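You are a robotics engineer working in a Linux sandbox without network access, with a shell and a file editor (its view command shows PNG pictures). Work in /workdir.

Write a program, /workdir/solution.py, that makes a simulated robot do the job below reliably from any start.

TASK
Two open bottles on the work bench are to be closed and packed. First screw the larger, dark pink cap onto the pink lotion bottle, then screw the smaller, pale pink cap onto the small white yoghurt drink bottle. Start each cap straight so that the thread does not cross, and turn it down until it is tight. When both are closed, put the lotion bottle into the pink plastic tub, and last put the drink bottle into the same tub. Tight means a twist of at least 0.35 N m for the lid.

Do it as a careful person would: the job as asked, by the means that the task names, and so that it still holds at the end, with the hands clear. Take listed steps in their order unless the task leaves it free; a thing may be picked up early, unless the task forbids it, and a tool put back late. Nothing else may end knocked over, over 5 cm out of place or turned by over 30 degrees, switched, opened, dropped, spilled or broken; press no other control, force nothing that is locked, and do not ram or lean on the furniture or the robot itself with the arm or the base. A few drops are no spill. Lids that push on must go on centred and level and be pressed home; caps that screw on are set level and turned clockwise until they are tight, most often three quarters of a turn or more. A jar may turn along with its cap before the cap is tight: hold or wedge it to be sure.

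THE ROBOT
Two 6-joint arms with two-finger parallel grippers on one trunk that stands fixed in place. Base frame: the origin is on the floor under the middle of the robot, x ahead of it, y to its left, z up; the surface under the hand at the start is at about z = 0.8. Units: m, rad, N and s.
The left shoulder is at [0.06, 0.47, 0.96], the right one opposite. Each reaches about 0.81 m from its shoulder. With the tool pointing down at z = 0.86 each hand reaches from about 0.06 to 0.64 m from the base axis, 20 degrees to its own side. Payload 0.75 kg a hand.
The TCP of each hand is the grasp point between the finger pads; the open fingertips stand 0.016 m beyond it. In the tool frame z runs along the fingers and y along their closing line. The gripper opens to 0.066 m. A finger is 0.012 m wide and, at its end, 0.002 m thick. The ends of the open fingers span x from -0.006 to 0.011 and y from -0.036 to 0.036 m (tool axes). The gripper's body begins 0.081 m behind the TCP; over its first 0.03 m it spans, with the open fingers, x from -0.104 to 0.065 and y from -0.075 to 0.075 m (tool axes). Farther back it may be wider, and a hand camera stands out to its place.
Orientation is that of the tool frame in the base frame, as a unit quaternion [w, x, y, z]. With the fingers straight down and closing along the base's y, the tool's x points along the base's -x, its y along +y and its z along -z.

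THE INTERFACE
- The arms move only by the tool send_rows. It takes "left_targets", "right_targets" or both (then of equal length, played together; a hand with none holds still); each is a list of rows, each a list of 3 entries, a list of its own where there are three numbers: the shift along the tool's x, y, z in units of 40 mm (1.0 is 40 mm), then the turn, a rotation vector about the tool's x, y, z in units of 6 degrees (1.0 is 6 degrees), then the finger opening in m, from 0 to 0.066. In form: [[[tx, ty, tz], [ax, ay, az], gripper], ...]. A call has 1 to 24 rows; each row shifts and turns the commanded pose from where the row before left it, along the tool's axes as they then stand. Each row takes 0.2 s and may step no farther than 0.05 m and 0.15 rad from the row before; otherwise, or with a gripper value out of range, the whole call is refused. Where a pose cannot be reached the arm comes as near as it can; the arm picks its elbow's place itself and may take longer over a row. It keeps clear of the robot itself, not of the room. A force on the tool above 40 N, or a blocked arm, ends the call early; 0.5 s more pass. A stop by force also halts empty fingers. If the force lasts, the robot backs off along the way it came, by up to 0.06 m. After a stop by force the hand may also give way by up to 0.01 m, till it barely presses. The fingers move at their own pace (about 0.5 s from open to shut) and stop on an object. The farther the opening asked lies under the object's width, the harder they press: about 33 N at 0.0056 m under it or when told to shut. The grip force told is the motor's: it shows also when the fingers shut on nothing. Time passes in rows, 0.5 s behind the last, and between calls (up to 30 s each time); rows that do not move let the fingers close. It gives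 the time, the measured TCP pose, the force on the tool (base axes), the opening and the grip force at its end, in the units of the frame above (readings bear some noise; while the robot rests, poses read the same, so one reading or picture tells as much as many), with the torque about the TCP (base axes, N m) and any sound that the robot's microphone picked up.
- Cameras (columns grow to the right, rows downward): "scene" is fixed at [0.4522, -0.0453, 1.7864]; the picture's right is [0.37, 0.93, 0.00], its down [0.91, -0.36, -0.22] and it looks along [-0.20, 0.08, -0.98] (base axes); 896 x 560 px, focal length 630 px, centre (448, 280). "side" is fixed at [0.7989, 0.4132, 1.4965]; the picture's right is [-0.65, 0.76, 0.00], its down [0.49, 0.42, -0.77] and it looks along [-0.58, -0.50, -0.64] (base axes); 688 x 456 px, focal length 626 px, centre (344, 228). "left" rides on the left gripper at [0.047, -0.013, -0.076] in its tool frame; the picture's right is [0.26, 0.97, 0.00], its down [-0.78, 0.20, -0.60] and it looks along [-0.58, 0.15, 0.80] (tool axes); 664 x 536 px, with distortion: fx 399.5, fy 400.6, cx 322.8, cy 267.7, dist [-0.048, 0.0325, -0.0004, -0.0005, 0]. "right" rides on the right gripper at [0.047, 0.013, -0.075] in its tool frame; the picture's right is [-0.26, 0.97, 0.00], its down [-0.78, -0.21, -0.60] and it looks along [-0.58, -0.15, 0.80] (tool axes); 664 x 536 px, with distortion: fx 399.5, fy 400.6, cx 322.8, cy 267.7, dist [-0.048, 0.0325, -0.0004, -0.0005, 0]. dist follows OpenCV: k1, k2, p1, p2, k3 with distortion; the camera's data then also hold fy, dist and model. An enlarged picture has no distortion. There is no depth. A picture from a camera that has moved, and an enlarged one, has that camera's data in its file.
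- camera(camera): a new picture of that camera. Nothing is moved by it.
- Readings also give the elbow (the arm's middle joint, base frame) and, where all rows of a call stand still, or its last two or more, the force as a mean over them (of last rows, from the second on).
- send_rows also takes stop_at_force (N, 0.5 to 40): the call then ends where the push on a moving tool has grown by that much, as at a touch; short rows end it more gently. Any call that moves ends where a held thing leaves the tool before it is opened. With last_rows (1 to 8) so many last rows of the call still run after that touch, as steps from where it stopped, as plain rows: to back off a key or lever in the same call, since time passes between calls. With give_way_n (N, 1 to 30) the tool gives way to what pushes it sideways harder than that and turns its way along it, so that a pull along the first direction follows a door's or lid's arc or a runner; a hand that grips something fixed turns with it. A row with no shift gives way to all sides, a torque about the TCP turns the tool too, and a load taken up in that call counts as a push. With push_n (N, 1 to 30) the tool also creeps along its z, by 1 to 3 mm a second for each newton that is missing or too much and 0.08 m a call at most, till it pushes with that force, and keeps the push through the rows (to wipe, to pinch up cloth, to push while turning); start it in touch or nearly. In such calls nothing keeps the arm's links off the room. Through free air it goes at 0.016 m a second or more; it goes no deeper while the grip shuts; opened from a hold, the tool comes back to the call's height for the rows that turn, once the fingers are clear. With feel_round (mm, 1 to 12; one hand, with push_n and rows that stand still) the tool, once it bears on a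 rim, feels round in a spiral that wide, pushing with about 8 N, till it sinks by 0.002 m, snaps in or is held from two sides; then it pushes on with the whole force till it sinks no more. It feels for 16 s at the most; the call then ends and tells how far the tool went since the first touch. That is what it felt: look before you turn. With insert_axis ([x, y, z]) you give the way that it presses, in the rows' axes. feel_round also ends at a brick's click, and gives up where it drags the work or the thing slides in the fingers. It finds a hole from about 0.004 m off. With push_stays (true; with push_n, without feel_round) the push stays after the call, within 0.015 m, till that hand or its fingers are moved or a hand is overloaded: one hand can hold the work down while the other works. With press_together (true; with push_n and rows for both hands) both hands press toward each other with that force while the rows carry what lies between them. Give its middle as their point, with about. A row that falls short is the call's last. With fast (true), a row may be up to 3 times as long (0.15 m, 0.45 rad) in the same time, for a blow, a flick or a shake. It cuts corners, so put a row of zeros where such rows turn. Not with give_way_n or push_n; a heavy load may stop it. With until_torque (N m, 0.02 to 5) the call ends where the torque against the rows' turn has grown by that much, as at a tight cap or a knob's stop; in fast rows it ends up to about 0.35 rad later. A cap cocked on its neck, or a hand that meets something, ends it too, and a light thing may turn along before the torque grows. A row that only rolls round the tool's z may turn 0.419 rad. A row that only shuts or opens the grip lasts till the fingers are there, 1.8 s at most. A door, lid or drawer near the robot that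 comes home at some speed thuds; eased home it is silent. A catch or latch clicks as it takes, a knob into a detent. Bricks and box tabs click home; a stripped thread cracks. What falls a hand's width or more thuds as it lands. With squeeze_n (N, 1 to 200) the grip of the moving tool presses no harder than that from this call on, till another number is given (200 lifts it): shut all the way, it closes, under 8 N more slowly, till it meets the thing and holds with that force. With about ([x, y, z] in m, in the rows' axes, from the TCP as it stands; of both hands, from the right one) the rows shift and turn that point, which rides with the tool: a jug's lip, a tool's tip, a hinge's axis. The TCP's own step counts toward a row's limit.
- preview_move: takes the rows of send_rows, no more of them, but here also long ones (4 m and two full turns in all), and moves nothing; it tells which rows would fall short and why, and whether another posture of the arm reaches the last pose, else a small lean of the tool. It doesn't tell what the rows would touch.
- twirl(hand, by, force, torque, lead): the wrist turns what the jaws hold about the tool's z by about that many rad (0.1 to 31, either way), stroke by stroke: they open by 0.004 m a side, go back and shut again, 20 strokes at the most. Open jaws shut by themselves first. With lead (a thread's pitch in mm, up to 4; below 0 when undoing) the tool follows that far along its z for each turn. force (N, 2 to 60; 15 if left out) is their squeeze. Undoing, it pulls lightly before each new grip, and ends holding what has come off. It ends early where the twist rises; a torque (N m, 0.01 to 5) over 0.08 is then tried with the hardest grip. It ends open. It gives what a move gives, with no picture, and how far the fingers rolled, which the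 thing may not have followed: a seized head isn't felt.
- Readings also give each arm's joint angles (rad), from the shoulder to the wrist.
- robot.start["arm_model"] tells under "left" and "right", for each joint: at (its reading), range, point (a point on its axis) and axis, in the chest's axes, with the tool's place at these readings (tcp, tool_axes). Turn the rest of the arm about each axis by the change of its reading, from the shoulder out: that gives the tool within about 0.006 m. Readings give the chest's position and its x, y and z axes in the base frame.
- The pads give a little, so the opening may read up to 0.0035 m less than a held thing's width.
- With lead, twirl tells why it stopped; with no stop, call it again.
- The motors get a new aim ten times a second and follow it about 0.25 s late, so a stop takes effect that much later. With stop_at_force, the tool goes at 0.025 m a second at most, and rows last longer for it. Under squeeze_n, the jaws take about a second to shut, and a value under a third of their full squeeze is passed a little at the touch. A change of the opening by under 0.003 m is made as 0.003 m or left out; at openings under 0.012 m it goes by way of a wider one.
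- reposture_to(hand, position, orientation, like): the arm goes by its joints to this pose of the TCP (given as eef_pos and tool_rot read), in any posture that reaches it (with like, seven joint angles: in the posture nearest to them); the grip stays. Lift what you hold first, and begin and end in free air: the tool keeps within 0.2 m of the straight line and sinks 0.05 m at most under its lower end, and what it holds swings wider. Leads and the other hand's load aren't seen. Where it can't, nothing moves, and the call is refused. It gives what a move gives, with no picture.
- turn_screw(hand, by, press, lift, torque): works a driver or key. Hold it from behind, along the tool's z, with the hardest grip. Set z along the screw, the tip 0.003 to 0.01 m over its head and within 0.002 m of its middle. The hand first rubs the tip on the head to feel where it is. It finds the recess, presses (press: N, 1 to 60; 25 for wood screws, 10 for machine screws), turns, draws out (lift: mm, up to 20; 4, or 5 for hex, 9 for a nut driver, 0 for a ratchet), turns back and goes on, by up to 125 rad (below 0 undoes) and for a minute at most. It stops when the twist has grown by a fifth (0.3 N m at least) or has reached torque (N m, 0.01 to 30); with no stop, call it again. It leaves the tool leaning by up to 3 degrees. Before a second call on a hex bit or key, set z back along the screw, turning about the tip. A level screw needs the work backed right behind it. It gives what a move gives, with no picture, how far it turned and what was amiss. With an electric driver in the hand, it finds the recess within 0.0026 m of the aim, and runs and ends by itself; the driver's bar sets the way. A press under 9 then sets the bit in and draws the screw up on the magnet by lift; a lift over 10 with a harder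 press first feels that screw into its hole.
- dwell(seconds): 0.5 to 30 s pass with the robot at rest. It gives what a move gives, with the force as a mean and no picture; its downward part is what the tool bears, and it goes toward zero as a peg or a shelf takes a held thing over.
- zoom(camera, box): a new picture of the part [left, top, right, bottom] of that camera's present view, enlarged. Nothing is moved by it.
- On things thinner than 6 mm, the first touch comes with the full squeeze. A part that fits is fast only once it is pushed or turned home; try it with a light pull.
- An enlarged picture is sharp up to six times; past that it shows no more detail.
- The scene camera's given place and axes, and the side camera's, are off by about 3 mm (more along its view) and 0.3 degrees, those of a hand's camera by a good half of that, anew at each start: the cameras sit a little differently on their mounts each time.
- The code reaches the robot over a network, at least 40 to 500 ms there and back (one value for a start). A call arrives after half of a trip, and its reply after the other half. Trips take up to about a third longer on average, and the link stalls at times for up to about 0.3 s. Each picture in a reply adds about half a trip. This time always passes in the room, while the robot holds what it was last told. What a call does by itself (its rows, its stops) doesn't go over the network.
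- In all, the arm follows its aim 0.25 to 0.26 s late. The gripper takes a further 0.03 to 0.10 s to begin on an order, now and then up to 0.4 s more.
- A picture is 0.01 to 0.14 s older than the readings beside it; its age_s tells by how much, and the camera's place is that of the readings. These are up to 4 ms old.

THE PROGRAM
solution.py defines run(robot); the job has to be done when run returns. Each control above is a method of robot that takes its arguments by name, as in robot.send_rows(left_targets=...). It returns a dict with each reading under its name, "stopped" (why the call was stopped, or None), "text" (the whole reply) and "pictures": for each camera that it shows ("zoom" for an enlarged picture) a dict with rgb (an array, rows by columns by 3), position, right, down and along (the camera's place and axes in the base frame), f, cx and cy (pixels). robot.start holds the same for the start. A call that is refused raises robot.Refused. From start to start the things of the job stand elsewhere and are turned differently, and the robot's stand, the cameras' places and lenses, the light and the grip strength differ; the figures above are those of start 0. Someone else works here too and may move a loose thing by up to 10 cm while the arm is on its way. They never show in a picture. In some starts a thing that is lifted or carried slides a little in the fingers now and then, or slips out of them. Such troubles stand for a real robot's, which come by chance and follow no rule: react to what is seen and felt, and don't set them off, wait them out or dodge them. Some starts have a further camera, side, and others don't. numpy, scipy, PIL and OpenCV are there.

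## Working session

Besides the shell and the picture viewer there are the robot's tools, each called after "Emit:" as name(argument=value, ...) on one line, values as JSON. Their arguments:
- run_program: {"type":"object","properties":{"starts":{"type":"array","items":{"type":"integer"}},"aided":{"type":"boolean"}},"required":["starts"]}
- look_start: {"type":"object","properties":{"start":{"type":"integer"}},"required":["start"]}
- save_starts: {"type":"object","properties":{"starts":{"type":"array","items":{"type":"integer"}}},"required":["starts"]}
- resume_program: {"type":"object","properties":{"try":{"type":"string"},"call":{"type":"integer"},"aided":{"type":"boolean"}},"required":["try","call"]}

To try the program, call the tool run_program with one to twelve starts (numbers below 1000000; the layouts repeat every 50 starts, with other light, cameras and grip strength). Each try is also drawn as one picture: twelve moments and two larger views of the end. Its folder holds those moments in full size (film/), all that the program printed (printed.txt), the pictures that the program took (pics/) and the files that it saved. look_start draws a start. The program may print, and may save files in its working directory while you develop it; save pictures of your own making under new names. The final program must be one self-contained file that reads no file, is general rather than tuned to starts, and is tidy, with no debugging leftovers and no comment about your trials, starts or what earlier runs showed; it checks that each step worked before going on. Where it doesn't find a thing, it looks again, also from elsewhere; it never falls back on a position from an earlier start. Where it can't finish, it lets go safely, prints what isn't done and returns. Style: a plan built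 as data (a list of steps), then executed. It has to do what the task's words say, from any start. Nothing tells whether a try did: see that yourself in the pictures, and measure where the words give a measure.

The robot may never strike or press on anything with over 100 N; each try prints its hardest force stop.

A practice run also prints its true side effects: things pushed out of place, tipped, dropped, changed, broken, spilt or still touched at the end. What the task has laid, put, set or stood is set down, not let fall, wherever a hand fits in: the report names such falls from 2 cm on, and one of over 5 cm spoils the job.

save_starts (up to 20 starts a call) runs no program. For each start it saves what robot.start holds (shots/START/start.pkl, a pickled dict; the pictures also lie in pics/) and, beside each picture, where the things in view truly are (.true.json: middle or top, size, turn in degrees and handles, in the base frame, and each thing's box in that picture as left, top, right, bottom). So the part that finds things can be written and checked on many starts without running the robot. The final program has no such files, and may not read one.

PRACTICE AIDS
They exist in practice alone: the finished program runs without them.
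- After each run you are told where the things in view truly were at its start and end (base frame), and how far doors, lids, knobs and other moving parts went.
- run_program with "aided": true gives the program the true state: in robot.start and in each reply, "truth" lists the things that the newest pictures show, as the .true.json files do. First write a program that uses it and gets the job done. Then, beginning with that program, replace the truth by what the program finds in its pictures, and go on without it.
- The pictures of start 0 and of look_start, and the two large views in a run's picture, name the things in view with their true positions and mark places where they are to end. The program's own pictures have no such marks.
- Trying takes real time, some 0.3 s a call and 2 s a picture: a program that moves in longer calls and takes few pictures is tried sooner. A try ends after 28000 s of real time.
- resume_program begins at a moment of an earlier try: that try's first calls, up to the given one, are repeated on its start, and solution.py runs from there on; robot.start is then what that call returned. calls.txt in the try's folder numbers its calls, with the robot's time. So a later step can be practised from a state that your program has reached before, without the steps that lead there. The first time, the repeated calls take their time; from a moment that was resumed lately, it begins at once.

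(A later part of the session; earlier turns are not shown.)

```bash
cd /workdir; cat src/10_geometry.py src/20_shapes.py src/30_estimate.py
```

```text
"""Screw the caps onto the lotion bottle and the drink bottle, then pack both into the tub.

The things are found by laying their known outlines over the edges in the pictures. One estimate
holds their places together with the errors of the arms' readings and of the cameras, so that each
picture also tells where the hand truly is. The job itself is the list PLAN at the end of the file.
Lengths are in metres, except in the tables of shapes, which are in millimetres.
"""
import itertools
from contextlib import contextmanager
from dataclasses import dataclass

import cv2
import numpy as np
from scipy.spatial.transform import Rotation

BENCH = 0.8
STAND_TOP, STAND_FRONT = 0.832, 0.2
UP = np.array([0.0, 0.0, 1.0])
SIDE = {"left": 1.0, "right": -1.0}


class Trouble(Exception):
    """A step has not worked, and has to be tried anew or given up."""


# ---------------------------------------------------------------- frames

def unit(vectors):
    vectors = np.asarray(vectors, float)
    return vectors / np.maximum(np.linalg.norm(vectors, axis=-1, keepdims=True), 1e-12)


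def turned(rotation_vector):
    return cv2.Rodrigues(np.asarray(rotation_vector, float))[0]


def turn_of(axes):
    return Rotation.from_matrix(axes).as_rotvec()


def about_y(angle):
    c, s = np.cos(angle), np.sin(angle)
    return np.array([[c, 0, s], [0, 1, 0], [-s, 0, c]])


def about_z(angle):
    c, s = np.cos(angle), np.sin(angle)
    return np.array([[c, -s, 0], [s, c, 0], [0, 0, 1]])


def wrapped(angle):
    return (angle + np.pi) % (2 * np.pi) - np.pi


def frame(position=(0, 0, 0), axes=np.eye(3)):
    pose = np.eye(4)
    pose[:3, :3], pose[:3, 3] = axes, position
    return pose


def inverse(pose):
    return frame(-pose[:3, 3] @ pose[:3, :3], pose[:3, :3].T)


def outward(pose, points):
    """Points given in a frame, as its parent sees them."""
    return points @ pose[:3, :3].T + pose[:3, 3]


def inward(pose, points):
    """Points given in a frame's parent, as the frame sees them."""
    return (points - pose[:3, 3]) @ pose[:3, :3]


def moved(pose, step):
    """The pose shifted by step[:3] and turned about its own origin by step[3:], in outer axes."""
    step = np.r_[step, np.zeros(6 - len(step))]
    return frame(pose[:3, 3] + step[:3], turned(step[3:]) @ pose[:3, :3])


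def step_between(start, end):
    return np.r_[end[:3, 3] - start[:3, 3], turn_of(end[:3, :3] @ start[:3, :3].T)]


def lever(offset):
    """Carries a small motion over to a point that lies at this offset on the same body."""
    x, y, z = offset
    matrix = np.eye(6)
    matrix[:3, 3:] = [[0, z, -y], [-z, 0, x], [y, -x, 0]]
    return matrix


def tilt_of(pose):
    return np.arccos(np.clip(pose[2, 2], -1, 1))


def pointing(heading, lean, roll=0.0):
    """Tool axes that lean from straight down toward a heading; at roll 0 the camera is below."""
    return about_z(heading) @ about_y(np.pi - lean) @ about_z(roll)


# ---------------------------------------------------------------- the arm's joints

UPPER_ARM, ARM_BEND, FOREARM, HAND_LENGTH = 0.30585, 0.19595, 0.3, 0.1998
JOINT_LOW = np.array([-2.95, -1.75, 0.1, -2.95, -1.77, -2.95])
JOINT_HIGH = np.array([2.95, 1.17, 3.0, 2.95, 2.12, 2.95])
PARKED = np.array([0.1, -0.4, 1.5, 0.0, 1.7, 0.0])
SHOULDER, ELBOW, PITCH_JOINT, ROLL = np.eye(6)[[1, 2, 4, 5]]
EASY_REACH, EASY_ELBOW, FULL_REACH = 0.565, 0.95, 0.591


def shoulder_of(hand):
    return np.array([0.06, 0.47 * SIDE[hand], 0.96])


def links(hand, joints):
    """The tool's pose, and a point on each joint's axis with that axis."""
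    mirror = -SIDE[hand]
    shoulder, waist = shoulder_of(hand), about_z(mirror * joints[0])
    elbow = shoulder + waist @ about_y(joints[1] + ARM_BEND)[:, 2] * UPPER_ARM
    forearm = waist @ about_y(joints[1] + joints[2]) @ about_z(mirror * joints[3])
    wrist = elbow + forearm[:, 2] * FOREARM
    axes = forearm @ about_y(joints[4]) @ about_z(mirror * joints[5])
    return (frame(wrist + axes[:, 2] * HAND_LENGTH, axes),
            np.array([shoulder, shoulder, elbow, wrist, wrist, wrist]),
            np.array([mirror * UP, waist[:, 1], waist[:, 1], mirror * forearm[:, 2],
                      forearm[:, 1], mirror * axes[:, 2]]))


def joint_motions(hand, joints, point):
    """How each joint moves and turns a point that rides with the tool, one column a joint."""
    _, pivots, axes = links(hand, joints)
    return np.c_[np.cross(axes, point - pivots), axes].T


def wrist_reach(hand, pose):
    return np.linalg.norm(pose[:3, 3] - pose[:3, 2] * HAND_LENGTH - shoulder_of(hand))


def joints_for(hand, pose, like=PARKED):
    """The joint angles nearest to `like` that give this pose, or None if it is out of reach."""
    mirror, reach = -SIDE[hand], wrist_reach(hand, pose)
    if not 0.15 < reach < UPPER_ARM + FOREARM - 0.002:
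        return None
    x, y, z = pose[:3, 3] - pose[:3, 2] * HAND_LENGTH - shoulder_of(hand)
    heading, slope = np.arctan2(y, x), np.arctan2(np.hypot(x, y), z)
    upper = slope - np.arccos((reach**2 + UPPER_ARM**2 - FOREARM**2) / (2 * reach * UPPER_ARM))
    fore = slope + np.arccos((reach**2 + FOREARM**2 - UPPER_ARM**2) / (2 * reach * FOREARM))
    rest = (about_z(heading) @ about_y(fore)).T @ pose[:3, :3]
    choices = [np.array([mirror * heading, upper - ARM_BEND, fore - upper + ARM_BEND,
                         mirror * np.arctan2(flip * rest[1, 2], flip * rest[0, 2]),
                         flip * np.arccos(np.clip(rest[2, 2], -1, 1)),
                         mirror * np.arctan2(flip * rest[2, 1], -flip * rest[2, 0])])
               for flip in (1, -1)]
    return min(choices, key=lambda joints: abs(joints[3] - like[3]))


def within_limits(joints, margin=0.0):
    return joints is not None and bool(np.all((joints > JOINT_LOW + margin) & (joints < JOINT_HIGH - margin)))


# ---------------------------------------------------------------- shapes

# The way in which the colour changes along an edge's normal, in the channels of a View:
# (not wooden, pink, bright). An outline takes its kind from what lies behind it.
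ANY, TO_WOOD = (0, 0, 0), (-0.6, -1, 0)
PINKER, PALER, BRIGHTER, DARKER = (0, 1, 0), (0, -1, 0), (0, 0, 1), (0, 0, -1)
CIRCLE = np.linspace(-np.pi, np.pi, 120, endpoint=False)


def edge_table(points, normals, change, line):
    """Rows of: point, normal of the plane through edge and eye, colour change, number of the line."""
    return np.c_[points, normals, np.tile((*change, line), (len(points), 1))]


def on_circle(radius, height, angles):
    return np.stack(np.broadcast_arrays(radius * np.cos(angles), radius * np.sin(angles), height), -1)


def corner(radius, height, rounding, first, last):
    angles = np.radians(np.linspace(first, last, 8))
    return list(zip(radius + rounding * np.cos(angles), height + rounding * np.sin(angles)))


class Round:
    """A turned shape that stands on its origin.

    profile: (radius, height) from the foot up. rings: (radius, height, colour change upward), where
    TO_WOOD stands for a sharp end of the shape. paint: (radius, height, least and most pink).
    """

    def __init__(self, profile, rings, paint):
        self.profile = np.array(profile, float) / 1000
        self.radius, self.height = self.profile.max(0)
        self.rings = [(radius / 1000, height / 1000, change) for radius, height, change in rings]
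        self.paint = np.array(paint, float) / (1000, 1000, 1, 1)
        run = np.r_[0, np.cumsum(np.linalg.norm(np.diff(self.profile, axis=0), axis=1))]
        fine = np.stack([np.interp(np.arange(0, run[-1], 0.0004), run, c) for c in self.profile.T], 1)
        self.surface = np.c_[fine, unit(np.gradient(fine, axis=0)[:, ::-1] * (1, -1))]

    def distance(self, points):
        height = points[..., 2]
        side = np.hypot(points[..., 0], points[..., 1]) - np.interp(height, *self.profile.T[::-1])
        end = np.abs(height - self.height / 2) - self.height / 2
        return np.hypot(np.maximum(side, 0), np.maximum(end, 0)) + np.minimum(np.maximum(side, end), 0)

    def hull(self):
        heights = np.linspace(0, self.height, int(self.height / 0.012) + 2)[:, None]
        return on_circle(np.interp(heights, *self.profile.T[::-1]), heights, CIRCLE[::8]).reshape(-1, 3)

    def open_to(self, points, eye):
        along = unit(eye - points)[:, None] * np.geomspace(0.0015, 0.13, 20)[:, None]
        return self.distance(points[:, None] + along).min(1) > -0.0004

    def skin(self, eye):
        rows = np.repeat(self.paint, 20, 0)
        points = on_circle(rows[:, 0], rows[:, 1], np.tile(CIRCLE[::6], len(self.paint)))
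        facing = self.distance(points + 0.003 * unit(eye - points)) > self.distance(points) + 0.0012
        return np.c_[points, rows[:, 2:]][facing & self.open_to(points, eye)]

    def silhouette(self, eye):
        """Where the line of sight grazes the surface."""
        radius, height, out, up = self.surface.T
        fixed, swing = out * radius + up * (height - eye[2]), out * np.hypot(eye[0], eye[1])
        rows = np.flatnonzero(np.abs(fixed) < 0.999 * np.abs(swing))
        angles = np.arccos(fixed[rows] / swing[rows])
        facing = fixed[:, None] - swing[:, None] * np.cos(CIRCLE)
        row, column = np.nonzero(facing[:-1] * facing[1:] < 0)
        rows = np.r_[rows, rows, row + facing[row, column] / (facing[row, column] - facing[row + 1, column])]
        angles = np.r_[angles, -angles, CIRCLE[column]] + np.arctan2(eye[1], eye[0])
        radius, height, out, up = (np.interp(rows, np.arange(len(c)), c) for c in self.surface.T)
        return edge_table(on_circle(radius, height, angles), unit(on_circle(out, up, angles)), TO_WOOD, 0)

    def edges(self, eye):
        spokes = on_circle(1.0, 0.0, CIRCLE)
        tables = [self.silhouette(eye)]
        for line, (radius, height, change) in enumerate(self.rings, 1):
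            points = on_circle(radius, height, CIRCLE)
            normals = unit(np.cross(points - eye, np.cross(UP, spokes)))
            normals *= np.sign(normals[:, 2:])
            front = (unit(eye - points) * spokes).sum(1)
            if change == TO_WOOD:
                normals *= np.sign((normals * spokes).sum(1))[:, None]
                shown = (front < 0) == ((height > self.height / 2) == (eye[2] > height))
            else:
                shown = front > (0.25 if radius > 0.8 * self.radius else 0.08)
            tables.append(edge_table(points, normals, change, line)[shown])
        table = np.vstack(tables)
        table = table[self.open_to(table[:, :3], eye)]
        behind = unit(table[:, :3] - eye)[:, None] * np.geomspace(0.0015, 0.13, 20)[:, None]
        on_itself = self.distance((table[:, :3] + 0.0007 * table[:, 3:6])[:, None] + behind).min(1) < 0
        table[on_itself & (table[:, 6] != 0), 6:9] = ANY
        return table[~(on_itself & (table[:, 9] == 0))]


class Tub:
    """An open box with rounded corners and sloping walls that stands on its origin."""

    height, floor, wall, radius = 0.152, 0.004, 0.003, 0.102
    foot, top = np.array([0.0775, 0.0425, 0.015]), np.array([0.0925, 0.0575, 0.0238])
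    pink = (0.4, 0.9)

    def section(self, height):
        """Where the corners' centres lie at a height, and their radius."""
        sizes = self.foot + (self.top - self.foot) * np.clip(np.asarray(height)[..., None] / self.height, 0, 1)
        return sizes[..., :2] - sizes[..., 2:], sizes[..., 2]

    def beside(self, points):
        """How far points lie outside the walls' outer face."""
        half, rounding = self.section(points[..., 2])
        gap = np.abs(points[..., :2]) - half
        return np.linalg.norm(np.maximum(gap, 0), axis=-1) + np.minimum(gap.max(-1), 0) - rounding

    def distance(self, points):
        beside, over = self.beside(points), points[..., 2] - self.height
        side = np.maximum(beside, np.minimum(-beside - self.wall, points[..., 2] - self.floor))
        return np.where(over > 0, np.hypot(np.maximum(side, 0), over), side)

    def loop(self, height, inset=0.0):
        """Points round the wall at a height, and the level outward direction at each."""
        half, rounding = self.section(height)
        points, spokes = [], []
        for quarter, sign in enumerate(np.array([(1, 1), (-1, 1), (-1, -1), (1, -1)])):
            out = on_circle(1.0, 0.0, (quarter + np.linspace(0, 1, 9)) * np.pi / 2)
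            bend = np.r_[half * sign, height] + out * (rounding - inset)
            run = np.cross(UP, out[-1]) * 2 * half[quarter % 2]
            share = np.linspace(0, 1, 20 if quarter % 2 else 36)[1:-1, None]
            points += [bend, bend[-1] + share * run]
            spokes += [out, np.tile(out[-1], (len(share), 1))]
        return np.vstack(points), np.vstack(spokes)

    def hull(self):
        return np.vstack([self.loop(height)[0][::3] for height in (0, self.height)])

    def skin(self, eye):
        points = np.vstack([self.loop(height, 0.008)[0][::6] for height in (0.02, self.height - 0.01)])
        return np.c_[points, np.tile(self.pink, (len(points), 1))]

    def edges(self, eye):
        (rim, spokes), foot = self.loop(self.height), self.loop(0.002)[0]
        tangents = np.cross(UP, spokes)
        faces = unit(np.cross(tangents, rim - foot))
        front = ((eye - rim) * faces).sum(1) > 0
        upper = ~front if eye[2] > self.height else front

        def line(points, away, shown, change, number):
            normals = unit(np.cross(points - eye, tangents))
            normals *= np.sign((normals * away).sum(1))[:, None]
            return edge_table(points, normals, change, number)[shown]

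        tables = [line(rim, rim - foot, upper, TO_WOOD, 0), line(foot, foot - rim, front, TO_WOOD, 1)]
        if eye[2] > self.height:
            tables.append(line(self.loop(self.height, self.wall)[0], spokes, front, BRIGHTER, 2))
        for i in np.flatnonzero(front != np.roll(front, 1)):
            points = foot[i] + np.linspace(0.1, 0.9, 30)[:, None] * (rim[i] - foot[i])
            normal = unit(np.cross(rim[i] - eye, rim[i] - foot[i]))
            tables.append(edge_table(points, np.tile(normal * np.sign(normal @ spokes[i]), (30, 1)), TO_WOOD, 3))
        return np.vstack(tables)


LOTION = Round(
    corner(21, 4, 4, -90, 0) + [(25, 17.9), (25.25, 18), (25.25, 68), (25, 68.1), (25, 77), (24.7, 80), (23.5, 82.6),
                                (21.4, 85), (19.1, 87.4), (16.8, 90.3), (16, 92), (16, 93.7), (18.5, 93.9),
                                (18.8, 95), (18.5, 96.2), (16, 96.4), (16, 116)],
    rings=[(16, 116, TO_WOOD), (14.85, 116.5, DARKER), (25.25, 68, PALER), (25.3, 64.5, PINKER),
           (25.25, 21.5, PALER), (25.3, 18, PINKER), (16, 96.3, PALER), (18.7, 94, PINKER)],
    paint=[(25, 73, 0.15, 0.35), (21.4, 85, 0.15, 0.35), (17.5, 96.3, 0.35, 1.1), (16, 108, 0.15, 0.4)])
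DRINK = Round(
    corner(19, 4, 4, -90, 0) + [(23.3, 5), (23.3, 22), (22.8, 27), (21.3, 33), (20.6, 38), (20.65, 42), (21.7, 48),
                                (23.15, 55), (23.3, 57), (23.3, 68.5), (22.8, 69), (22.1, 72), (19.95, 77),
                                (15, 88), (14.1, 90.5), (14, 92), (14, 103)],
    rings=[(14, 102.9, TO_WOOD), (14, 102.9, DARKER), (23.3, 68.7, PALER), (23.3, 5, PINKER)],
    paint=[(20, 77, -0.05, 0.13), (16.8, 84, -0.05, 0.13), (14, 97, -0.05, 0.17)])
BIG_CAP = Round(
    [(19.2, 0), (19, 18.5)] + corner(17.8, 18.8, 1.2, 0, 90),
    rings=[(19.1, 0.3, TO_WOOD), (18.55, 19.4, BRIGHTER)],
    paint=[(6, 20, 0.55, 1.5), (15, 20, 0.55, 1.5), (19.1, 10, 0.55, 1.5)])
SMALL_CAP = Round(
    [(16.85, 0), (16.75, 4)] + corner(14.2, 7.8, 2.2, 0, 90),
    rings=[(16.85, 0.15, TO_WOOD), (15.5, 9.4, BRIGHTER)],
    paint=[(5, 10, 0.33, 0.7), (12, 10, 0.33, 0.7), (16.75, 4, 0.33, 0.7)])
TUB = Tub()
TUB_RIM = TUB.loop(TUB.height, TUB.wall)[0]

# The hand as tapering blocks in the tool frame: two cuts (z, least x, most x, least y, most y) each.
# A finger's y counts outward from half the opening. The right hand is the left one's mirror image.
FINGER_BLOCKS = [((15.7, -1.5, 8.5, 0, 2), (-22, -16, 16.1, 3, 18.2)),
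                 ((-22, -16, 16.1, 3, 18.2), (-50, -28, 22, 5, 28)),
                 ((-50, -28, 22, 5, 28), (-80, -28, 22, 5, 28))]
PALM_BLOCKS = [((-80, -32, 22, -75, 75), (-98, -32, 22, -75, 75)),
               ((-98, -40, 14, -24, 24), (-138, -40, 14, -24, 24)),
               ((-97, -117, -40, -22, 22), (-140, -117, -40, -22, 22)),
               ((-72, 36, 65, -26, -2), (-95, 22, 65, -26, 0)),
               ((-138, -32, 32, -32, 32), (-225, -32, 32, -32, 32))]
FINGER_CORNERS = np.array([(-1.44, -0.07, 15.7), (8.5, -0.07, 15.7), (8.5, 1.9, 15.7), (-1.44, 1.9, 15.7),
                           (-14.7, 3.54, -22), (15, 3, -22), (16.1, 18.2, -22), (-16, 17, -22)]) / 1000
FINGERTIP, EMPTY, FULL_OPENING, LINK_RADIUS = 0.0157, 0.02, 0.066, 0.04


def block_points(block, spacing=10):
    """Points all over the faces of a block."""
    near, far = np.array(block, float)
    sizes = (far[2] - far[1], far[4] - far[3], near[0] - far[0])
    u, v, w = (c.ravel() for c in np.meshgrid(*(np.linspace(0, 1, int(size / spacing) + 2) for size in sizes)))
    z, x0, x1, y0, y1 = (near + w[:, None] * (far - near)).T
    on_face = (u % 1 == 0) | (v % 1 == 0) | (w % 1 == 0)
    return np.c_[x0 + u * (x1 - x0), y0 + v * (y1 - y0), z][on_face] / 1000


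FINGER_PARTS = [block_points(block) for block in FINGER_BLOCKS]
PALM_PARTS = [block_points(block) for block in PALM_BLOCKS]


class Hand:
    """The gripper's shape in the tool frame, at some opening."""

    def __init__(self, hand, opening):
        self.mirror, self.opening = np.array([1, SIDE[hand], 1]), opening
        self.parts = ([self.finger(part, side) for part in FINGER_PARTS for side in (1, -1)]
                      + [part * self.mirror for part in PALM_PARTS])

    def finger(self, points, side):
        return (points + (0, self.opening / 2, 0)) * (1, side, 1)

    def hull(self):
        return np.vstack(self.parts)

    def distance(self, points):
        x, y, z = np.moveaxis(points * self.mirror * 1000, -1, 0)
        nearest = np.inf
        for blocks, across in ((FINGER_BLOCKS, np.abs(y) - self.opening * 500), (PALM_BLOCKS, y)):
            for near, far in blocks:
                x0, x1, y0, y1 = (np.interp(z, (far[0], near[0]), (far[i], near[i])) for i in range(1, 5))
                gaps = np.maximum([x0 - x, y0 - across, far[0] - z], [x - x1, across - y1, z - near[0]])
                nearest = np.minimum(nearest, np.linalg.norm(np.maximum(gaps, 0), axis=0) + np.minimum(gaps.max(0), 0))
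        return nearest / 1000

    def edges(self, eye):
        """The outlines of the two fingers' ends."""
        tables = []
        for side, i, j in itertools.product((1, -1), range(4), (0, 1)):
            corners = self.finger(FINGER_CORNERS, side)
            start, end = corners[i], corners[(i + 1) % 4 if j else i + 4]
            normal = unit(np.cross(start - eye, end - eye))
            normal *= np.sign(normal @ (start - corners.mean(0)))
            if ((corners - start) @ normal).max() < 1e-5:
                points = np.linspace(start, end, int(np.linalg.norm(end - start) / 0.001) + 1)[1:-1]
                tables.append(edge_table(points, np.tile(normal, (len(points), 1)), BRIGHTER, 0))
        return np.vstack(tables)


# ---------------------------------------------------------------- what is where, and how surely

def spreads(shift, turn):
    """A covariance of pose from standard deviations of shift (m) and turn (degrees)."""
    return np.diag(np.r_[np.broadcast_to(shift, 3), np.radians(np.broadcast_to(turn, 3))] ** 2)


FIXED_CAMERA_ERROR = spreads(0.004, 0.35)
HAND_CAMERA_ERROR = spreads(0.0015, 0.15)
JOINT_ERROR = np.diag([0.015, 0.02, 0.025, 0.06, 0.06, 0.1]) ** 2
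TOOL_SLACK = spreads(0.0018, (0.5, 0.5, 0.8))
OUTLINE_ERROR = spreads(0.00015, 0.15)
ON_BENCH = spreads((0.05, 0.05, 0.0002), (0.05, 0.05, 8))
ROUGHLY = spreads((0.05, 0.05, 0.004), (0.4, 0.4, 8))
SET_DOWN = spreads((0.004, 0.004, 0.0002), 0.05)
NUDGED = spreads((0.002, 0.002, 0), (0, 0, 1))
IN_FINGERS = spreads((0.001, 0.0004, 0.001), (0.7, 1.5, 1.5))
ON_NECK = spreads((0.0003, 0.0003, 0.002), (1.5, 1.5, 0.1))


class Body:
    """A frame with an estimated place in its parent, or in the room if it has none."""

    def __init__(self, estimate, name, shape=None, parent=None, place=None, error=ON_BENCH):
        self.name, self.shape, self.parent, self.place = name, shape, parent, place
        self.estimate, self.span, self.play = estimate, estimate.enrol(self, error), NUDGED

    def placed(self):
        return self.place is not None and (self.parent is None or self.parent.placed())

    def pose(self):
        return self.parent.pose() @ self.place if self.parent else self.place

    def motions(self, point):
        """How each estimated error moves and turns a point of this body."""
        matrix = self.parent.motions(point) if self.parent else np.zeros((6, len(self.estimate.covariance)))
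        axes = self.parent.pose()[:3, :3] if self.parent else np.eye(3)
        matrix[:, self.span] = lever(point - self.pose()[:3, 3]) @ np.kron(np.eye(2), axes)
        return matrix

    def nudge(self, step):
        if self.place is not None:
            self.place = moved(self.place, step)

    def settle(self, parent, place, error, play=NUDGED):
        """Start afresh with a new parent and place; play is how far the body may stray from it unseen."""
        self.parent, self.place, self.play = parent, place, play
        self.estimate.fade(self, 0.0, error)


@contextmanager
def supposing(thing, place):
    """Let a thing stand elsewhere for a thought's length."""
    before, thing.parent, thing.place = (thing.parent, thing.place), None, place
    try:
        yield
    finally:
        thing.parent, thing.place = before


class Joints(Body):
    """An arm's end by its joint readings, whose errors are estimated."""

    def __init__(self, estimate, hand):
        super().__init__(estimate, hand + " joints", place=frame(), error=JOINT_ERROR)
        self.hand, self.read, self.offsets = hand, PARKED, np.zeros(6)

    def pose(self):
        return links(self.hand, self.read + self.offsets)[0]

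    def motions(self, point):
        matrix = np.zeros((6, len(self.estimate.covariance)))
        matrix[:, self.span] = joint_motions(self.hand, self.read + self.offsets, point)
        return matrix

    def nudge(self, step):
        self.offsets = self.offsets + step


class Estimate:
    """A Kalman filter over the errors of all bodies."""

    def __init__(self):
        self.bodies, self.covariance = [], np.zeros((0, 0))

    def enrol(self, body, error):
        self.bodies.append(body)
        self.covariance = np.pad(self.covariance, (0, 6))
        self.covariance[-6:, -6:] = error
        return slice(6 * len(self.bodies) - 6, 6 * len(self.bodies))

    def fade(self, body, kept, added):
        self.covariance[body.span] *= kept
        self.covariance[:, body.span] *= kept
        self.covariance[body.span, body.span] += added

    def relative(self, thing, camera):
        """How the errors move a thing as a camera sees it, and the covariance of that motion."""
        pose = thing.pose()
        motions = thing.motions(pose[:3, 3]) - camera.motions(pose[:3, 3])
        from_top = lever(-pose[:3, 2] * getattr(thing.shape, "height", 0.0))
        return motions, motions @ self.covariance @ motions.T + from_top @ OUTLINE_ERROR @ from_top.T

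    def correct(self, thing, camera, seen, remaining):
        """Take in that the camera sees the thing at a pose, with the covariance that remains."""
        seen = inverse(camera.pose()) @ seen
        motions, expected = self.relative(thing, camera)
        gain = self.covariance @ motions.T @ np.linalg.inv(expected)
        total = np.zeros(len(gain))
        for _ in range(4):
            step = gain @ (step_between(thing.pose(), camera.pose() @ seen) + motions @ total) - total
            total += step
            for body in self.bodies:
                body.nudge(step[body.span])
        self.covariance -= gain @ (expected - remaining) @ gain.T
        self.covariance = (self.covariance + self.covariance.T) / 2
```

```bash
cd /workdir; cat src/40_vision.py src/50_arm.py
```

```text
# ---------------------------------------------------------------- pictures

# From relative changes of red, green and blue to the channels: not wooden, pink, bright.
CHANNELS = np.array([(0, -3, 3), (1, -2, 1), (1 / 3, 1 / 3, 1 / 3)], np.float32).T
BLACK = 15.0
CLEAR_BENCH = np.array([(0.25, -0.3), (0.6, 0.22)])


def camera_pose(picture):
    axes = np.array([picture["right"], picture["down"], picture["along"]], float).T
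    return frame(picture["position"], Rotation.from_matrix(axes).as_matrix())


def sample(image, pixels):
    flat = pixels.reshape(-1, 2).astype(np.float32)
    padded = np.pad(flat, ((0, 1024 - len(flat) % 1024), (0, 0))).reshape(-1, 1024, 2)
    values = cv2.remap(image, padded, None, cv2.INTER_LINEAR, borderMode=cv2.BORDER_REPLICATE)
    return values.reshape(-1, *image.shape[2:])[:len(flat)].reshape(*pixels.shape[:-1], *image.shape[2:])


class View:
    """One picture, with the body of the camera that took it."""

    def __init__(self, picture, camera, wood):
        self.camera, self.pose = camera, camera.pose()
        self.focal = np.array([picture["f"], picture.get("fy", picture["f"])])
        self.centre = np.array([picture["cx"], picture["cy"]]) - 0.5
        self.lens = np.array(picture.get("dist", np.zeros(5)), float)
        self.colours = cv2.GaussianBlur(picture["rgb"].astype(np.float32), (0, 0), 0.7) + BLACK
        self.size = np.array(self.colours.shape[1::-1])
        self.robot_range = np.full(self.colours.shape[:2], 99, np.float32)
        self.wood = self.bench_colour(wood)
        self.channels = np.log(self.colours / self.wood) @ CHANNELS
        self.smoothed = {}

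    @property
    def eye(self):
        return self.pose[:3, 3]

    def project(self, points):
        """Pixels of points; those beside or behind the camera land far outside the picture."""
        ahead = inward(self.pose, points)
        flat = ahead[..., :2] / np.maximum(ahead[..., 2:], 1e-4)
        if self.lens.any():
            k1, k2, p1, p2, k3 = self.lens
            x, y = np.moveaxis(np.clip(flat, -1.6, 1.6), -1, 0)
            r2 = x * x + y * y
            scale = 1 + r2 * (k1 + r2 * (k2 + r2 * k3))
            flat = np.stack([x * scale + 2 * p1 * x * y + p2 * (r2 + 2 * x * x),
                             y * scale + p1 * (r2 + 2 * y * y) + 2 * p2 * x * y], -1)
        return np.where(ahead[..., 2:] > 1e-4, np.clip(flat * self.focal + self.centre, -9999, 9999), -9999)

    def holds(self, pixels):
        return ((pixels > 2) & (pixels < self.size - 3)).all(-1)

    def bench_colour(self, otherwise):
        x, y = np.meshgrid(*(np.arange(low, high, 0.008) for low, high in CLEAR_BENCH.T))
        pixels = self.project(np.c_[x.ravel(), y.ravel(), np.full(x.size, BENCH)])
        red, green, blue = (colours := sample(self.colours, pixels)).T
        woody = self.holds(pixels) & (red > 0.95 * green) & (red < 1.45 * green) & (blue < 0.92 * green) & (green > 80)
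        return np.median(colours[woody], 0) if woody.sum() > 100 else otherwise

    def cover(self, points, margin):
        """Mark a convex part of the robot, with a margin in metres."""
        ahead = inward(self.pose, points)
        points = points[np.abs(ahead[:, :2]).max(1) < 1.5 * ahead[:, 2]]
        if len(points) > 2:
            nearest = np.linalg.norm(points - self.eye, axis=1)
            hull = cv2.convexHull(self.project(points).round().astype(np.int32))
            layer = np.zeros(self.robot_range.shape, np.uint8)
            cv2.fillConvexPoly(layer, hull, 1)
            cv2.polylines(layer, [hull], True, 1, int(min(2 * margin * self.focal[0] / nearest.mean(), 200)) + 1)
            self.robot_range[layer > 0] = np.minimum(self.robot_range[layer > 0], nearest.min())

    def slopes(self, blur):
        """The channels' rates of change to the right and downward, over about `blur` pixels."""
        if blur not in self.smoothed:
            smooth = cv2.GaussianBlur(self.channels, (0, 0), 0.7 * blur)
            self.smoothed[blur] = [cv2.Sobel(smooth, cv2.CV_32F, *way) * blur / 3 for way in ((1, 0), (0, 1))]
        return self.smoothed[blur]


def crossed(thing, points, directions):
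    """Which rays from the points pass through a thing."""
    pose, shape = thing.pose(), thing.shape
    size = np.hypot(shape.radius, shape.height / 2)
    to_middle = outward(pose, UP * shape.height / 2) - points
    run = (to_middle * directions).sum(1)
    near = (np.linalg.norm(to_middle - run[:, None] * directions, axis=1) < size) & (run > -size)
    runs = np.maximum(run[near, None] + np.linspace(-size, size, 48), 0.003)
    along = points[near, None] + directions[near, None] * runs[..., None]
    near[near] = shape.distance(inward(pose, along)).min(1) < size / 48
    return near


class Outline:
    """The edges of a shape at a pose that a view should show, given the other things."""

    def __init__(self, view, shape, pose, others, most=240):
        table = shape.edges(inward(pose, view.eye))
        pixels = view.project(outward(pose, table[:, :3]))
        gap = max(2.0, 4 * np.ptp(np.clip(pixels, 0, view.size), axis=0).max() / most) if len(table) else 1.0
        table = table[np.unique(np.c_[pixels // gap, table[:, 9]], axis=0, return_index=True)[1]]
        points, normals, change = outward(pose, table[:, :3]), table[:, 3:6] @ pose[:3, :3].T, table[:, 6:9]
        pixels, rays = view.project(points), unit(points - view.eye)
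        ranges = np.linalg.norm(points - view.eye, axis=1)
        robot = sample(view.robot_range, pixels.round())
        shown = view.holds(pixels) & (robot > ranges + 0.003)
        landing = (points + rays * ((BENCH - points[:, 2:]) / np.minimum(rays[:, 2:], -1e-6)))[:, :2]
        on_wood = (robot > 9) & ((landing > CLEAR_BENCH[0]) & (landing < CLEAR_BENCH[1])).all(1)
        for other in others:
            shown &= ~crossed(other, points, -rays)
            on_wood &= ~crossed(other, points, rays)
        change[(change[:, 0] != 0) & ~on_wood] = ANY
        self.share = shown.sum() / max(len(shown), 1)
        self.points, self.normals, self.change, self.pixels, self.ranges, rays = (
            a[shown] for a in (points, normals, change, pixels, ranges, rays))
        across = unit(view.project(self.points + 1e-4 * np.cross(self.normals, rays)) - self.pixels)[:, ::-1] * (1, -1)
        scale = ((view.project(self.points + 1e-5 * self.normals) - self.pixels) * across).sum(1) / 1e-5
        self.across, self.scale = across * np.sign(scale)[:, None], np.abs(scale)

    def __len__(self):
        return len(self.points)

    def response(self, slope):
        """How strongly changes of colour, one row an edge point, are of the kind expected."""
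        expected = (slope * self.change[:, None]).sum(-1)
        return np.where(self.change.any(1)[:, None], expected, np.linalg.norm(slope * (0.7, 0.7, 0.7), axis=-1))

    def measure(self, view, reach):
        """How many pixels from each point the likeliest edge lies, and its strength."""
        offsets = np.arange(-np.ceil(2.5 * reach) - 2, np.ceil(2.5 * reach) + 2.1, 0.5)
        lines = self.pixels[:, None] + self.across[:, None] * offsets[:, None]
        along = (self.across[:, ::-1] * (1, -1))[:, None]
        colours = sum(sample(view.colours, lines + shift * along) for shift in (-1.5, 0, 1.5))
        strength = self.response((colours[:, 4:] - colours[:, :-4]) / colours.mean(1, keepdims=True) @ CHANNELS)
        lines, offsets = lines[:, 3:-3], offsets[3:-3]
        before, here, after = strength[:, :-2], strength[:, 1:-1], strength[:, 2:]
        usable = view.holds(lines) & (sample(view.robot_range, lines.round()) > self.ranges[:, None] + 0.003)
        merit = ((here >= before) & (here > after) & usable) * np.sqrt(np.maximum(here, 0))
        best = (np.arange(len(self)), (merit * np.exp(-0.35 * (offsets / reach) ** 2)).argmax(1))
        bend = np.minimum(before - 2 * here + after, -1e-6)[best]
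        found = merit[best] > 0
        return (offsets[best[1]] + 0.25 * (before - after)[best] / bend) * found, here[best] * found


def paint_fits(view, skin, pixels):
    """From 0 to 1: how well the colour at each pixel suits the skin point that it stands for."""
    figure, pink, _ = np.moveaxis(sample(view.channels, pixels), -1, 0)
    beyond = np.maximum(np.maximum(skin[:, 3:4] - pink, pink - skin[:, 4:5]), 0)
    return np.exp(-(beyond / 0.12) ** 2) * np.clip(figure / 0.25, 0, 1)


def shown_skin(view, shape, pose, others):
    skin = shape.skin(inward(pose, view.eye))
    skin[:, :3] = points = outward(pose, skin[:, :3])
    pixels = view.project(points)
    shown = view.holds(pixels) & (sample(view.robot_range, pixels.round()) > np.linalg.norm(points - view.eye, axis=1))
    for other in others:
        shown &= ~crossed(other, points, unit(view.eye - points))
    return skin[shown]


def promise(view, shape, pose, others, steps, blur):
    """A rough score for each of many small steps from a pose."""
    outline, skin = Outline(view, shape, pose, others, most=70), shown_skin(view, shape, pose, others)
    if len(outline) < 8:
        return np.zeros(len(steps))

    def pixels_of(points):
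        return view.project(points[:, None] + steps[:, :3] + np.cross(steps[:, 3:], (points - pose[:3, 3])[:, None]))

    pixels = pixels_of(outline.points)
    slope = sum(sample(image, pixels) * outline.across[:, None, i:i + 1] for i, image in enumerate(view.slopes(blur)))
    score = (np.clip(outline.response(slope) / 0.3, -0.2, 1) * view.holds(pixels)).mean(0)
    skin = skin[::len(skin) // 24 + 1]
    return score * (0.3 + 0.7 * paint_fits(view, skin, pixels_of(skin[:, :3])).mean(0)) if len(skin) else score


@dataclass
class Match:
    """A shape laid over a view: its pose and covariance, and how well it fits.

    fit is the share of the outline that lies on edges, blank the share that may have no edge because the
    background has the thing's own colour, and paint the share of the surface that has the right colour.
    """
    pose: np.ndarray
    covariance: np.ndarray
    outline: Outline
    fit: float = 0.0
    blank: float = 0.0
    paint: float = 0.0

    @property
    def in_view(self):
        return len(self.outline) >= 20 and self.outline.share > 0.15

    @property
    def good(self):
        return self.in_view and self.fit > (0.5 - 0.35 * self.blank if self.paint > 0.5 else 0.68)


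def refine(view, shape, pose, others, expected, covariance, reach):
    """Draw a shape from a first pose onto the edges, held back toward the pose expected."""
    stiffness = np.linalg.inv(covariance)
    for reach in np.r_[np.geomspace(reach, 1.5, int(2.5 * np.log(reach))), 1.2, 1.2]:
        outline = Outline(view, shape, pose, others)
        if len(outline) < 8:
            return Match(pose, covariance, outline)
        gaps, strengths = outline.measure(view, reach)
        rows = outline.scale[:, None] * np.c_[outline.normals, np.cross(outline.points - pose[:3, 3], outline.normals)]
        noise = np.hypot(0.4 * reach, 0.00015 * outline.scale)
        trust = np.clip(strengths / 0.15, 0, 1) ** 2 * min(1, 25 / len(outline)) / noise**2
        pull, step = stiffness @ step_between(pose, expected), np.zeros(6)
        for _ in range(5):
            weights = trust / (1 + ((gaps - rows @ step) / (1.5 * noise)) ** 2) ** 2
            information = rows.T @ (rows * weights[:, None]) + stiffness
            step = np.linalg.solve(information, rows.T @ (weights * gaps) + pull)
        pose = moved(pose, step)
    outline.hits = (strengths > 0.05) & (np.abs(gaps - rows @ step) < 1.5 * noise)
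    outline.gaps, outline.strengths = gaps - rows @ step, strengths
    blank = (strengths <= 0.05) & ~outline.change.any(1)
    skin = shown_skin(view, shape, pose, others) if hasattr(shape, "skin") else []
    paint = paint_fits(view, skin, view.project(skin[:, None, :3])).mean() if len(skin) > 3 else 1.0
    return Match(pose, np.linalg.inv(information), outline, outline.hits.mean(), blank.mean(), paint)


def match_near(view, shape, expected, covariance, others):
    """Find a shape within the covariance of the pose expected."""
    middle = outward(expected, UP * shape.height / 2)
    ray, distance = unit(middle - view.eye), np.linalg.norm(middle - view.eye)
    sideways = unit(np.cross(ray, view.pose[:3, 1]))
    size, scale = np.hypot(shape.radius, shape.height / 2), view.focal[0] / distance
    to_pixels = scale * np.array([[*sideways, 0, 0, 0], [*np.cross(ray, sideways), 0, 0, 0], [0, 0, 0, *ray * size / 2]])
    to_pixels = to_pixels @ lever(middle - expected[:3, 3])
    spread = to_pixels @ covariance @ to_pixels.T
    sigmas = np.sqrt(np.diag(spread))
    unmoved = refine(view, shape, expected, others, expected, covariance, 3)
    if sigmas.max() < 1.5:
        return unmoved
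    blur = int(np.clip(max(scale * shape.radius / 8, sigmas.max() / 12), 2, 6))
    counts = np.minimum(3.5 * sigmas // blur, (40, 40, 3))
    grid = blur * np.stack(np.meshgrid(*(np.arange(-n, n + 1) for n in counts)), -1).reshape(-1, 3)
    scaled = grid @ np.linalg.inv(spread)
    surprise = (scaled * grid).sum(1)
    steps, surprise = (scaled @ to_pixels @ covariance)[surprise < 16], surprise[surprise < 16]
    best = (promise(view, shape, expected, others, steps, blur) - 0.005 * surprise).argmax()
    shifted = refine(view, shape, moved(expected, steps[best]), others, expected, covariance, 1.5 * blur + 2)
    return max(shifted, unmoved, key=lambda match: match.fit * match.in_view)


# ---------------------------------------------------------------- an arm

ROW_SHIFT, ROW_TURN, ROW_TIME, ROWS_A_CALL = 0.04, np.radians(6), 0.2, 24


def pose_read(reply, hand):
    w, x, y, z = reply[hand + "_tool_rot"]
    return frame(reply[hand + "_eef_pos"], Rotation.from_quat([x, y, z, w]).as_matrix())


def row(shift=(0, 0, 0), turn=(0, 0, 0), opening=FULL_OPENING):
    return [np.round(np.divide(shift, ROW_SHIFT), 6).tolist(), np.round(np.divide(turn, ROW_TURN), 6).tolist(),
            float(opening)]


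def eased(length):
    """Shares of a way, row by row, that is so many full rows long, with a gentle start and end."""
    count = int(np.ceil(length)) + (2 if length > 1 else 0)
    paces = np.minimum(np.minimum(np.arange(count) + 1, count - np.arange(count)), 2)
    return np.cumsum(paces) / paces.sum() if count > 1 else np.ones(1)


def off_by(pose, goal):
    """The miss of a pose, where 1 is about as near as the arm comes."""
    miss = step_between(pose, goal)
    return max(np.linalg.norm(miss[:2]) / 0.0007, abs(miss[2]) / 0.0018, np.linalg.norm(miss[3:]) / 0.01)


def way_up(angles, lift):
    """Postures from these angles up by a lift of the shoulder, and over to an easy bend of the elbow.

    In a stretched arm, the friction of shoulder and elbow reads as a force that is large enough to stop
    the robot when the two turn against each other. On this way they turn in the same sense.
    """
    bend, top = EASY_ELBOW - angles[2], angles + lift * (PITCH_JOINT - SHOULDER)
    if bend < 0.06:
        return [top]
    top = top + (bend / 2 + 0.04) * (PITCH_JOINT - SHOULDER) + 0.04 * (PITCH_JOINT - ELBOW)
    return [top, top + 0.05 * (SHOULDER - PITCH_JOINT) + (bend + 0.04) * (ELBOW - PITCH_JOINT)]


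class Arm:
    """One arm: its readings, and where its tool and camera truly are."""

    def __init__(self, estimate, hand, start):
        self.hand, self.estimate = hand, estimate
        self.joints = Joints(estimate, hand)
        self.tool = Body(estimate, hand + " tool", Hand(hand, FULL_OPENING), self.joints, frame(), TOOL_SLACK)
        self.tool.play = TOOL_SLACK / 4
        mount = inverse(pose_read(start, hand)) @ camera_pose(start["pictures"][hand])
        self.camera = Body(estimate, hand, None, self.tool, mount, HAND_CAMERA_ERROR)
        self.opening, self.load, self.calibrations = FULL_OPENING, None, 0
        self.take_readings(start)
        self.aim = self.joints.read

    def take_readings(self, reply):
        self.width = reply[self.hand + "_width"]
        self.force = np.array(reply[self.hand + "_force"])
        self.moment = np.array(reply[self.hand + "_moment"])
        self.tool.shape = Hand(self.hand, self.width)
        self.take_pose(pose_read(reply, self.hand), np.delete(reply[self.hand + "_joint angles"], 2))

    def take_pose(self, pose, joints):
        """Adopt a pose as read. The farther the arm has gone, the less is known of its slack."""
        weights = np.repeat((20, 2), 3)
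        motions = joint_motions(self.hand, joints, pose[:3, 3]) * weights[:, None]
        miss = step_between(links(self.hand, joints)[0], pose) * weights
        joints = joints + np.linalg.solve(motions.T @ motions + np.eye(6), motions.T @ miss)
        kept = np.exp(-np.linalg.norm((joints - self.joints.read) * (1, 1, 1, 0.5, 0.5, 0.3)) / 0.8)
        self.joints.read = joints
        self.tool.place = moved(frame(), kept * step_between(frame(), self.tool.place))
        self.estimate.fade(self.tool, kept, (1 - kept**2) * TOOL_SLACK)

    def pose(self):
        return self.tool.pose()

    def angles(self):
        return self.joints.read + self.joints.offsets

    def angles_for(self, pose, like=None):
        """True joint angles for a true pose, or None if the arm cannot take it."""
        angles = joints_for(self.hand, pose @ inverse(self.tool.place), self.angles() if like is None else like)
        return angles if angles is not None and within_limits(angles - self.joints.offsets) else None

    def pose_at(self, angles):
        return links(self.hand, angles)[0] @ self.tool.place

    def sinking(self, angles):
        """The turn of the shoulder that lowers the tool, for each metre."""
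        return -SHOULDER / joint_motions(self.hand, angles, self.pose_at(angles)[:3, 3])[2, 1]

    def bones(self, angles):
        """Shoulder, elbow and wrist, after the foot of the arm's base."""
        pivots = links(self.hand, angles)[1]
        return np.array([pivots[0] - 0.13 * UP, *pivots[1:4]])

    def softness(self, joints):
        """How far the command must lead each joint against gravity, and against friction."""
        tool, pivots, _ = links(self.hand, joints)
        wrist, tip = (np.linalg.norm((point - pivots[0])[:2]) for point in (pivots[3], tool[:3, 3]))
        shoulder = 0.035 * wrist + 0.02 * tip - 0.003
        return (np.array([0, -shoulder, -0.007, 0, -0.025 * (tip - wrist), 0]),
                np.array([0.0025, 0.005 + 0.45 * shoulder, 0.0075, 0.003, 0.004, 0.003]))

    def rows(self, path):
        """The rows that lead through a list of true joint angles, with the lead that the soft joints need."""
        joints = np.array([self.angles(), *path]) - self.joints.offsets
        lead, aims = self.aim - joints[0] - self.softness(joints[0])[0], [self.aim]
        for i in range(1, len(joints)):
            gravity, friction = self.softness(joints[i])
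            way = joints[min(i + 2, len(joints) - 1)] - joints[i - 1]
            sense = np.sign(way) * (np.abs(way) > 0.0006)
            lead = np.where(sense, sense * np.maximum(friction, sense * lead * (np.abs(way) < 0.02)), lead)
            aims.append(joints[i] + gravity + lead)
        return self.rows_through(aims), aims[-1]

    def rows_through(self, aims, turn=0.135):
        rows = []
        for before, after in zip(aims, aims[1:]):
            size = step_between(links(self.hand, before)[0], links(self.hand, after)[0]).reshape(2, 3)
            parts = int(max(*np.linalg.norm(size, axis=1) / (0.045, turn), abs(after[5] - before[5]) / 0.4)) + 1
            poses = [links(self.hand, aim)[0] for aim in np.linspace(before, after, parts + 1)]
            steps = [inverse(a) @ b for a, b in zip(poses, poses[1:])]
            rows += [row(step[:3, 3], turn_of(step[:3, :3]), self.opening) for step in steps]
        return rows

    def note_move(self, before, aim):
        """After a free move, each joint that has gone the way it was led sits at its friction's limit."""
        gravity, friction = self.softness(self.joints.read)
        lead, gone = aim - self.joints.read - gravity, self.joints.read - before
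        self.aim = np.where(gone * np.sign(lead) > 0.004, self.joints.read + gravity + np.sign(lead) * friction, aim)
```

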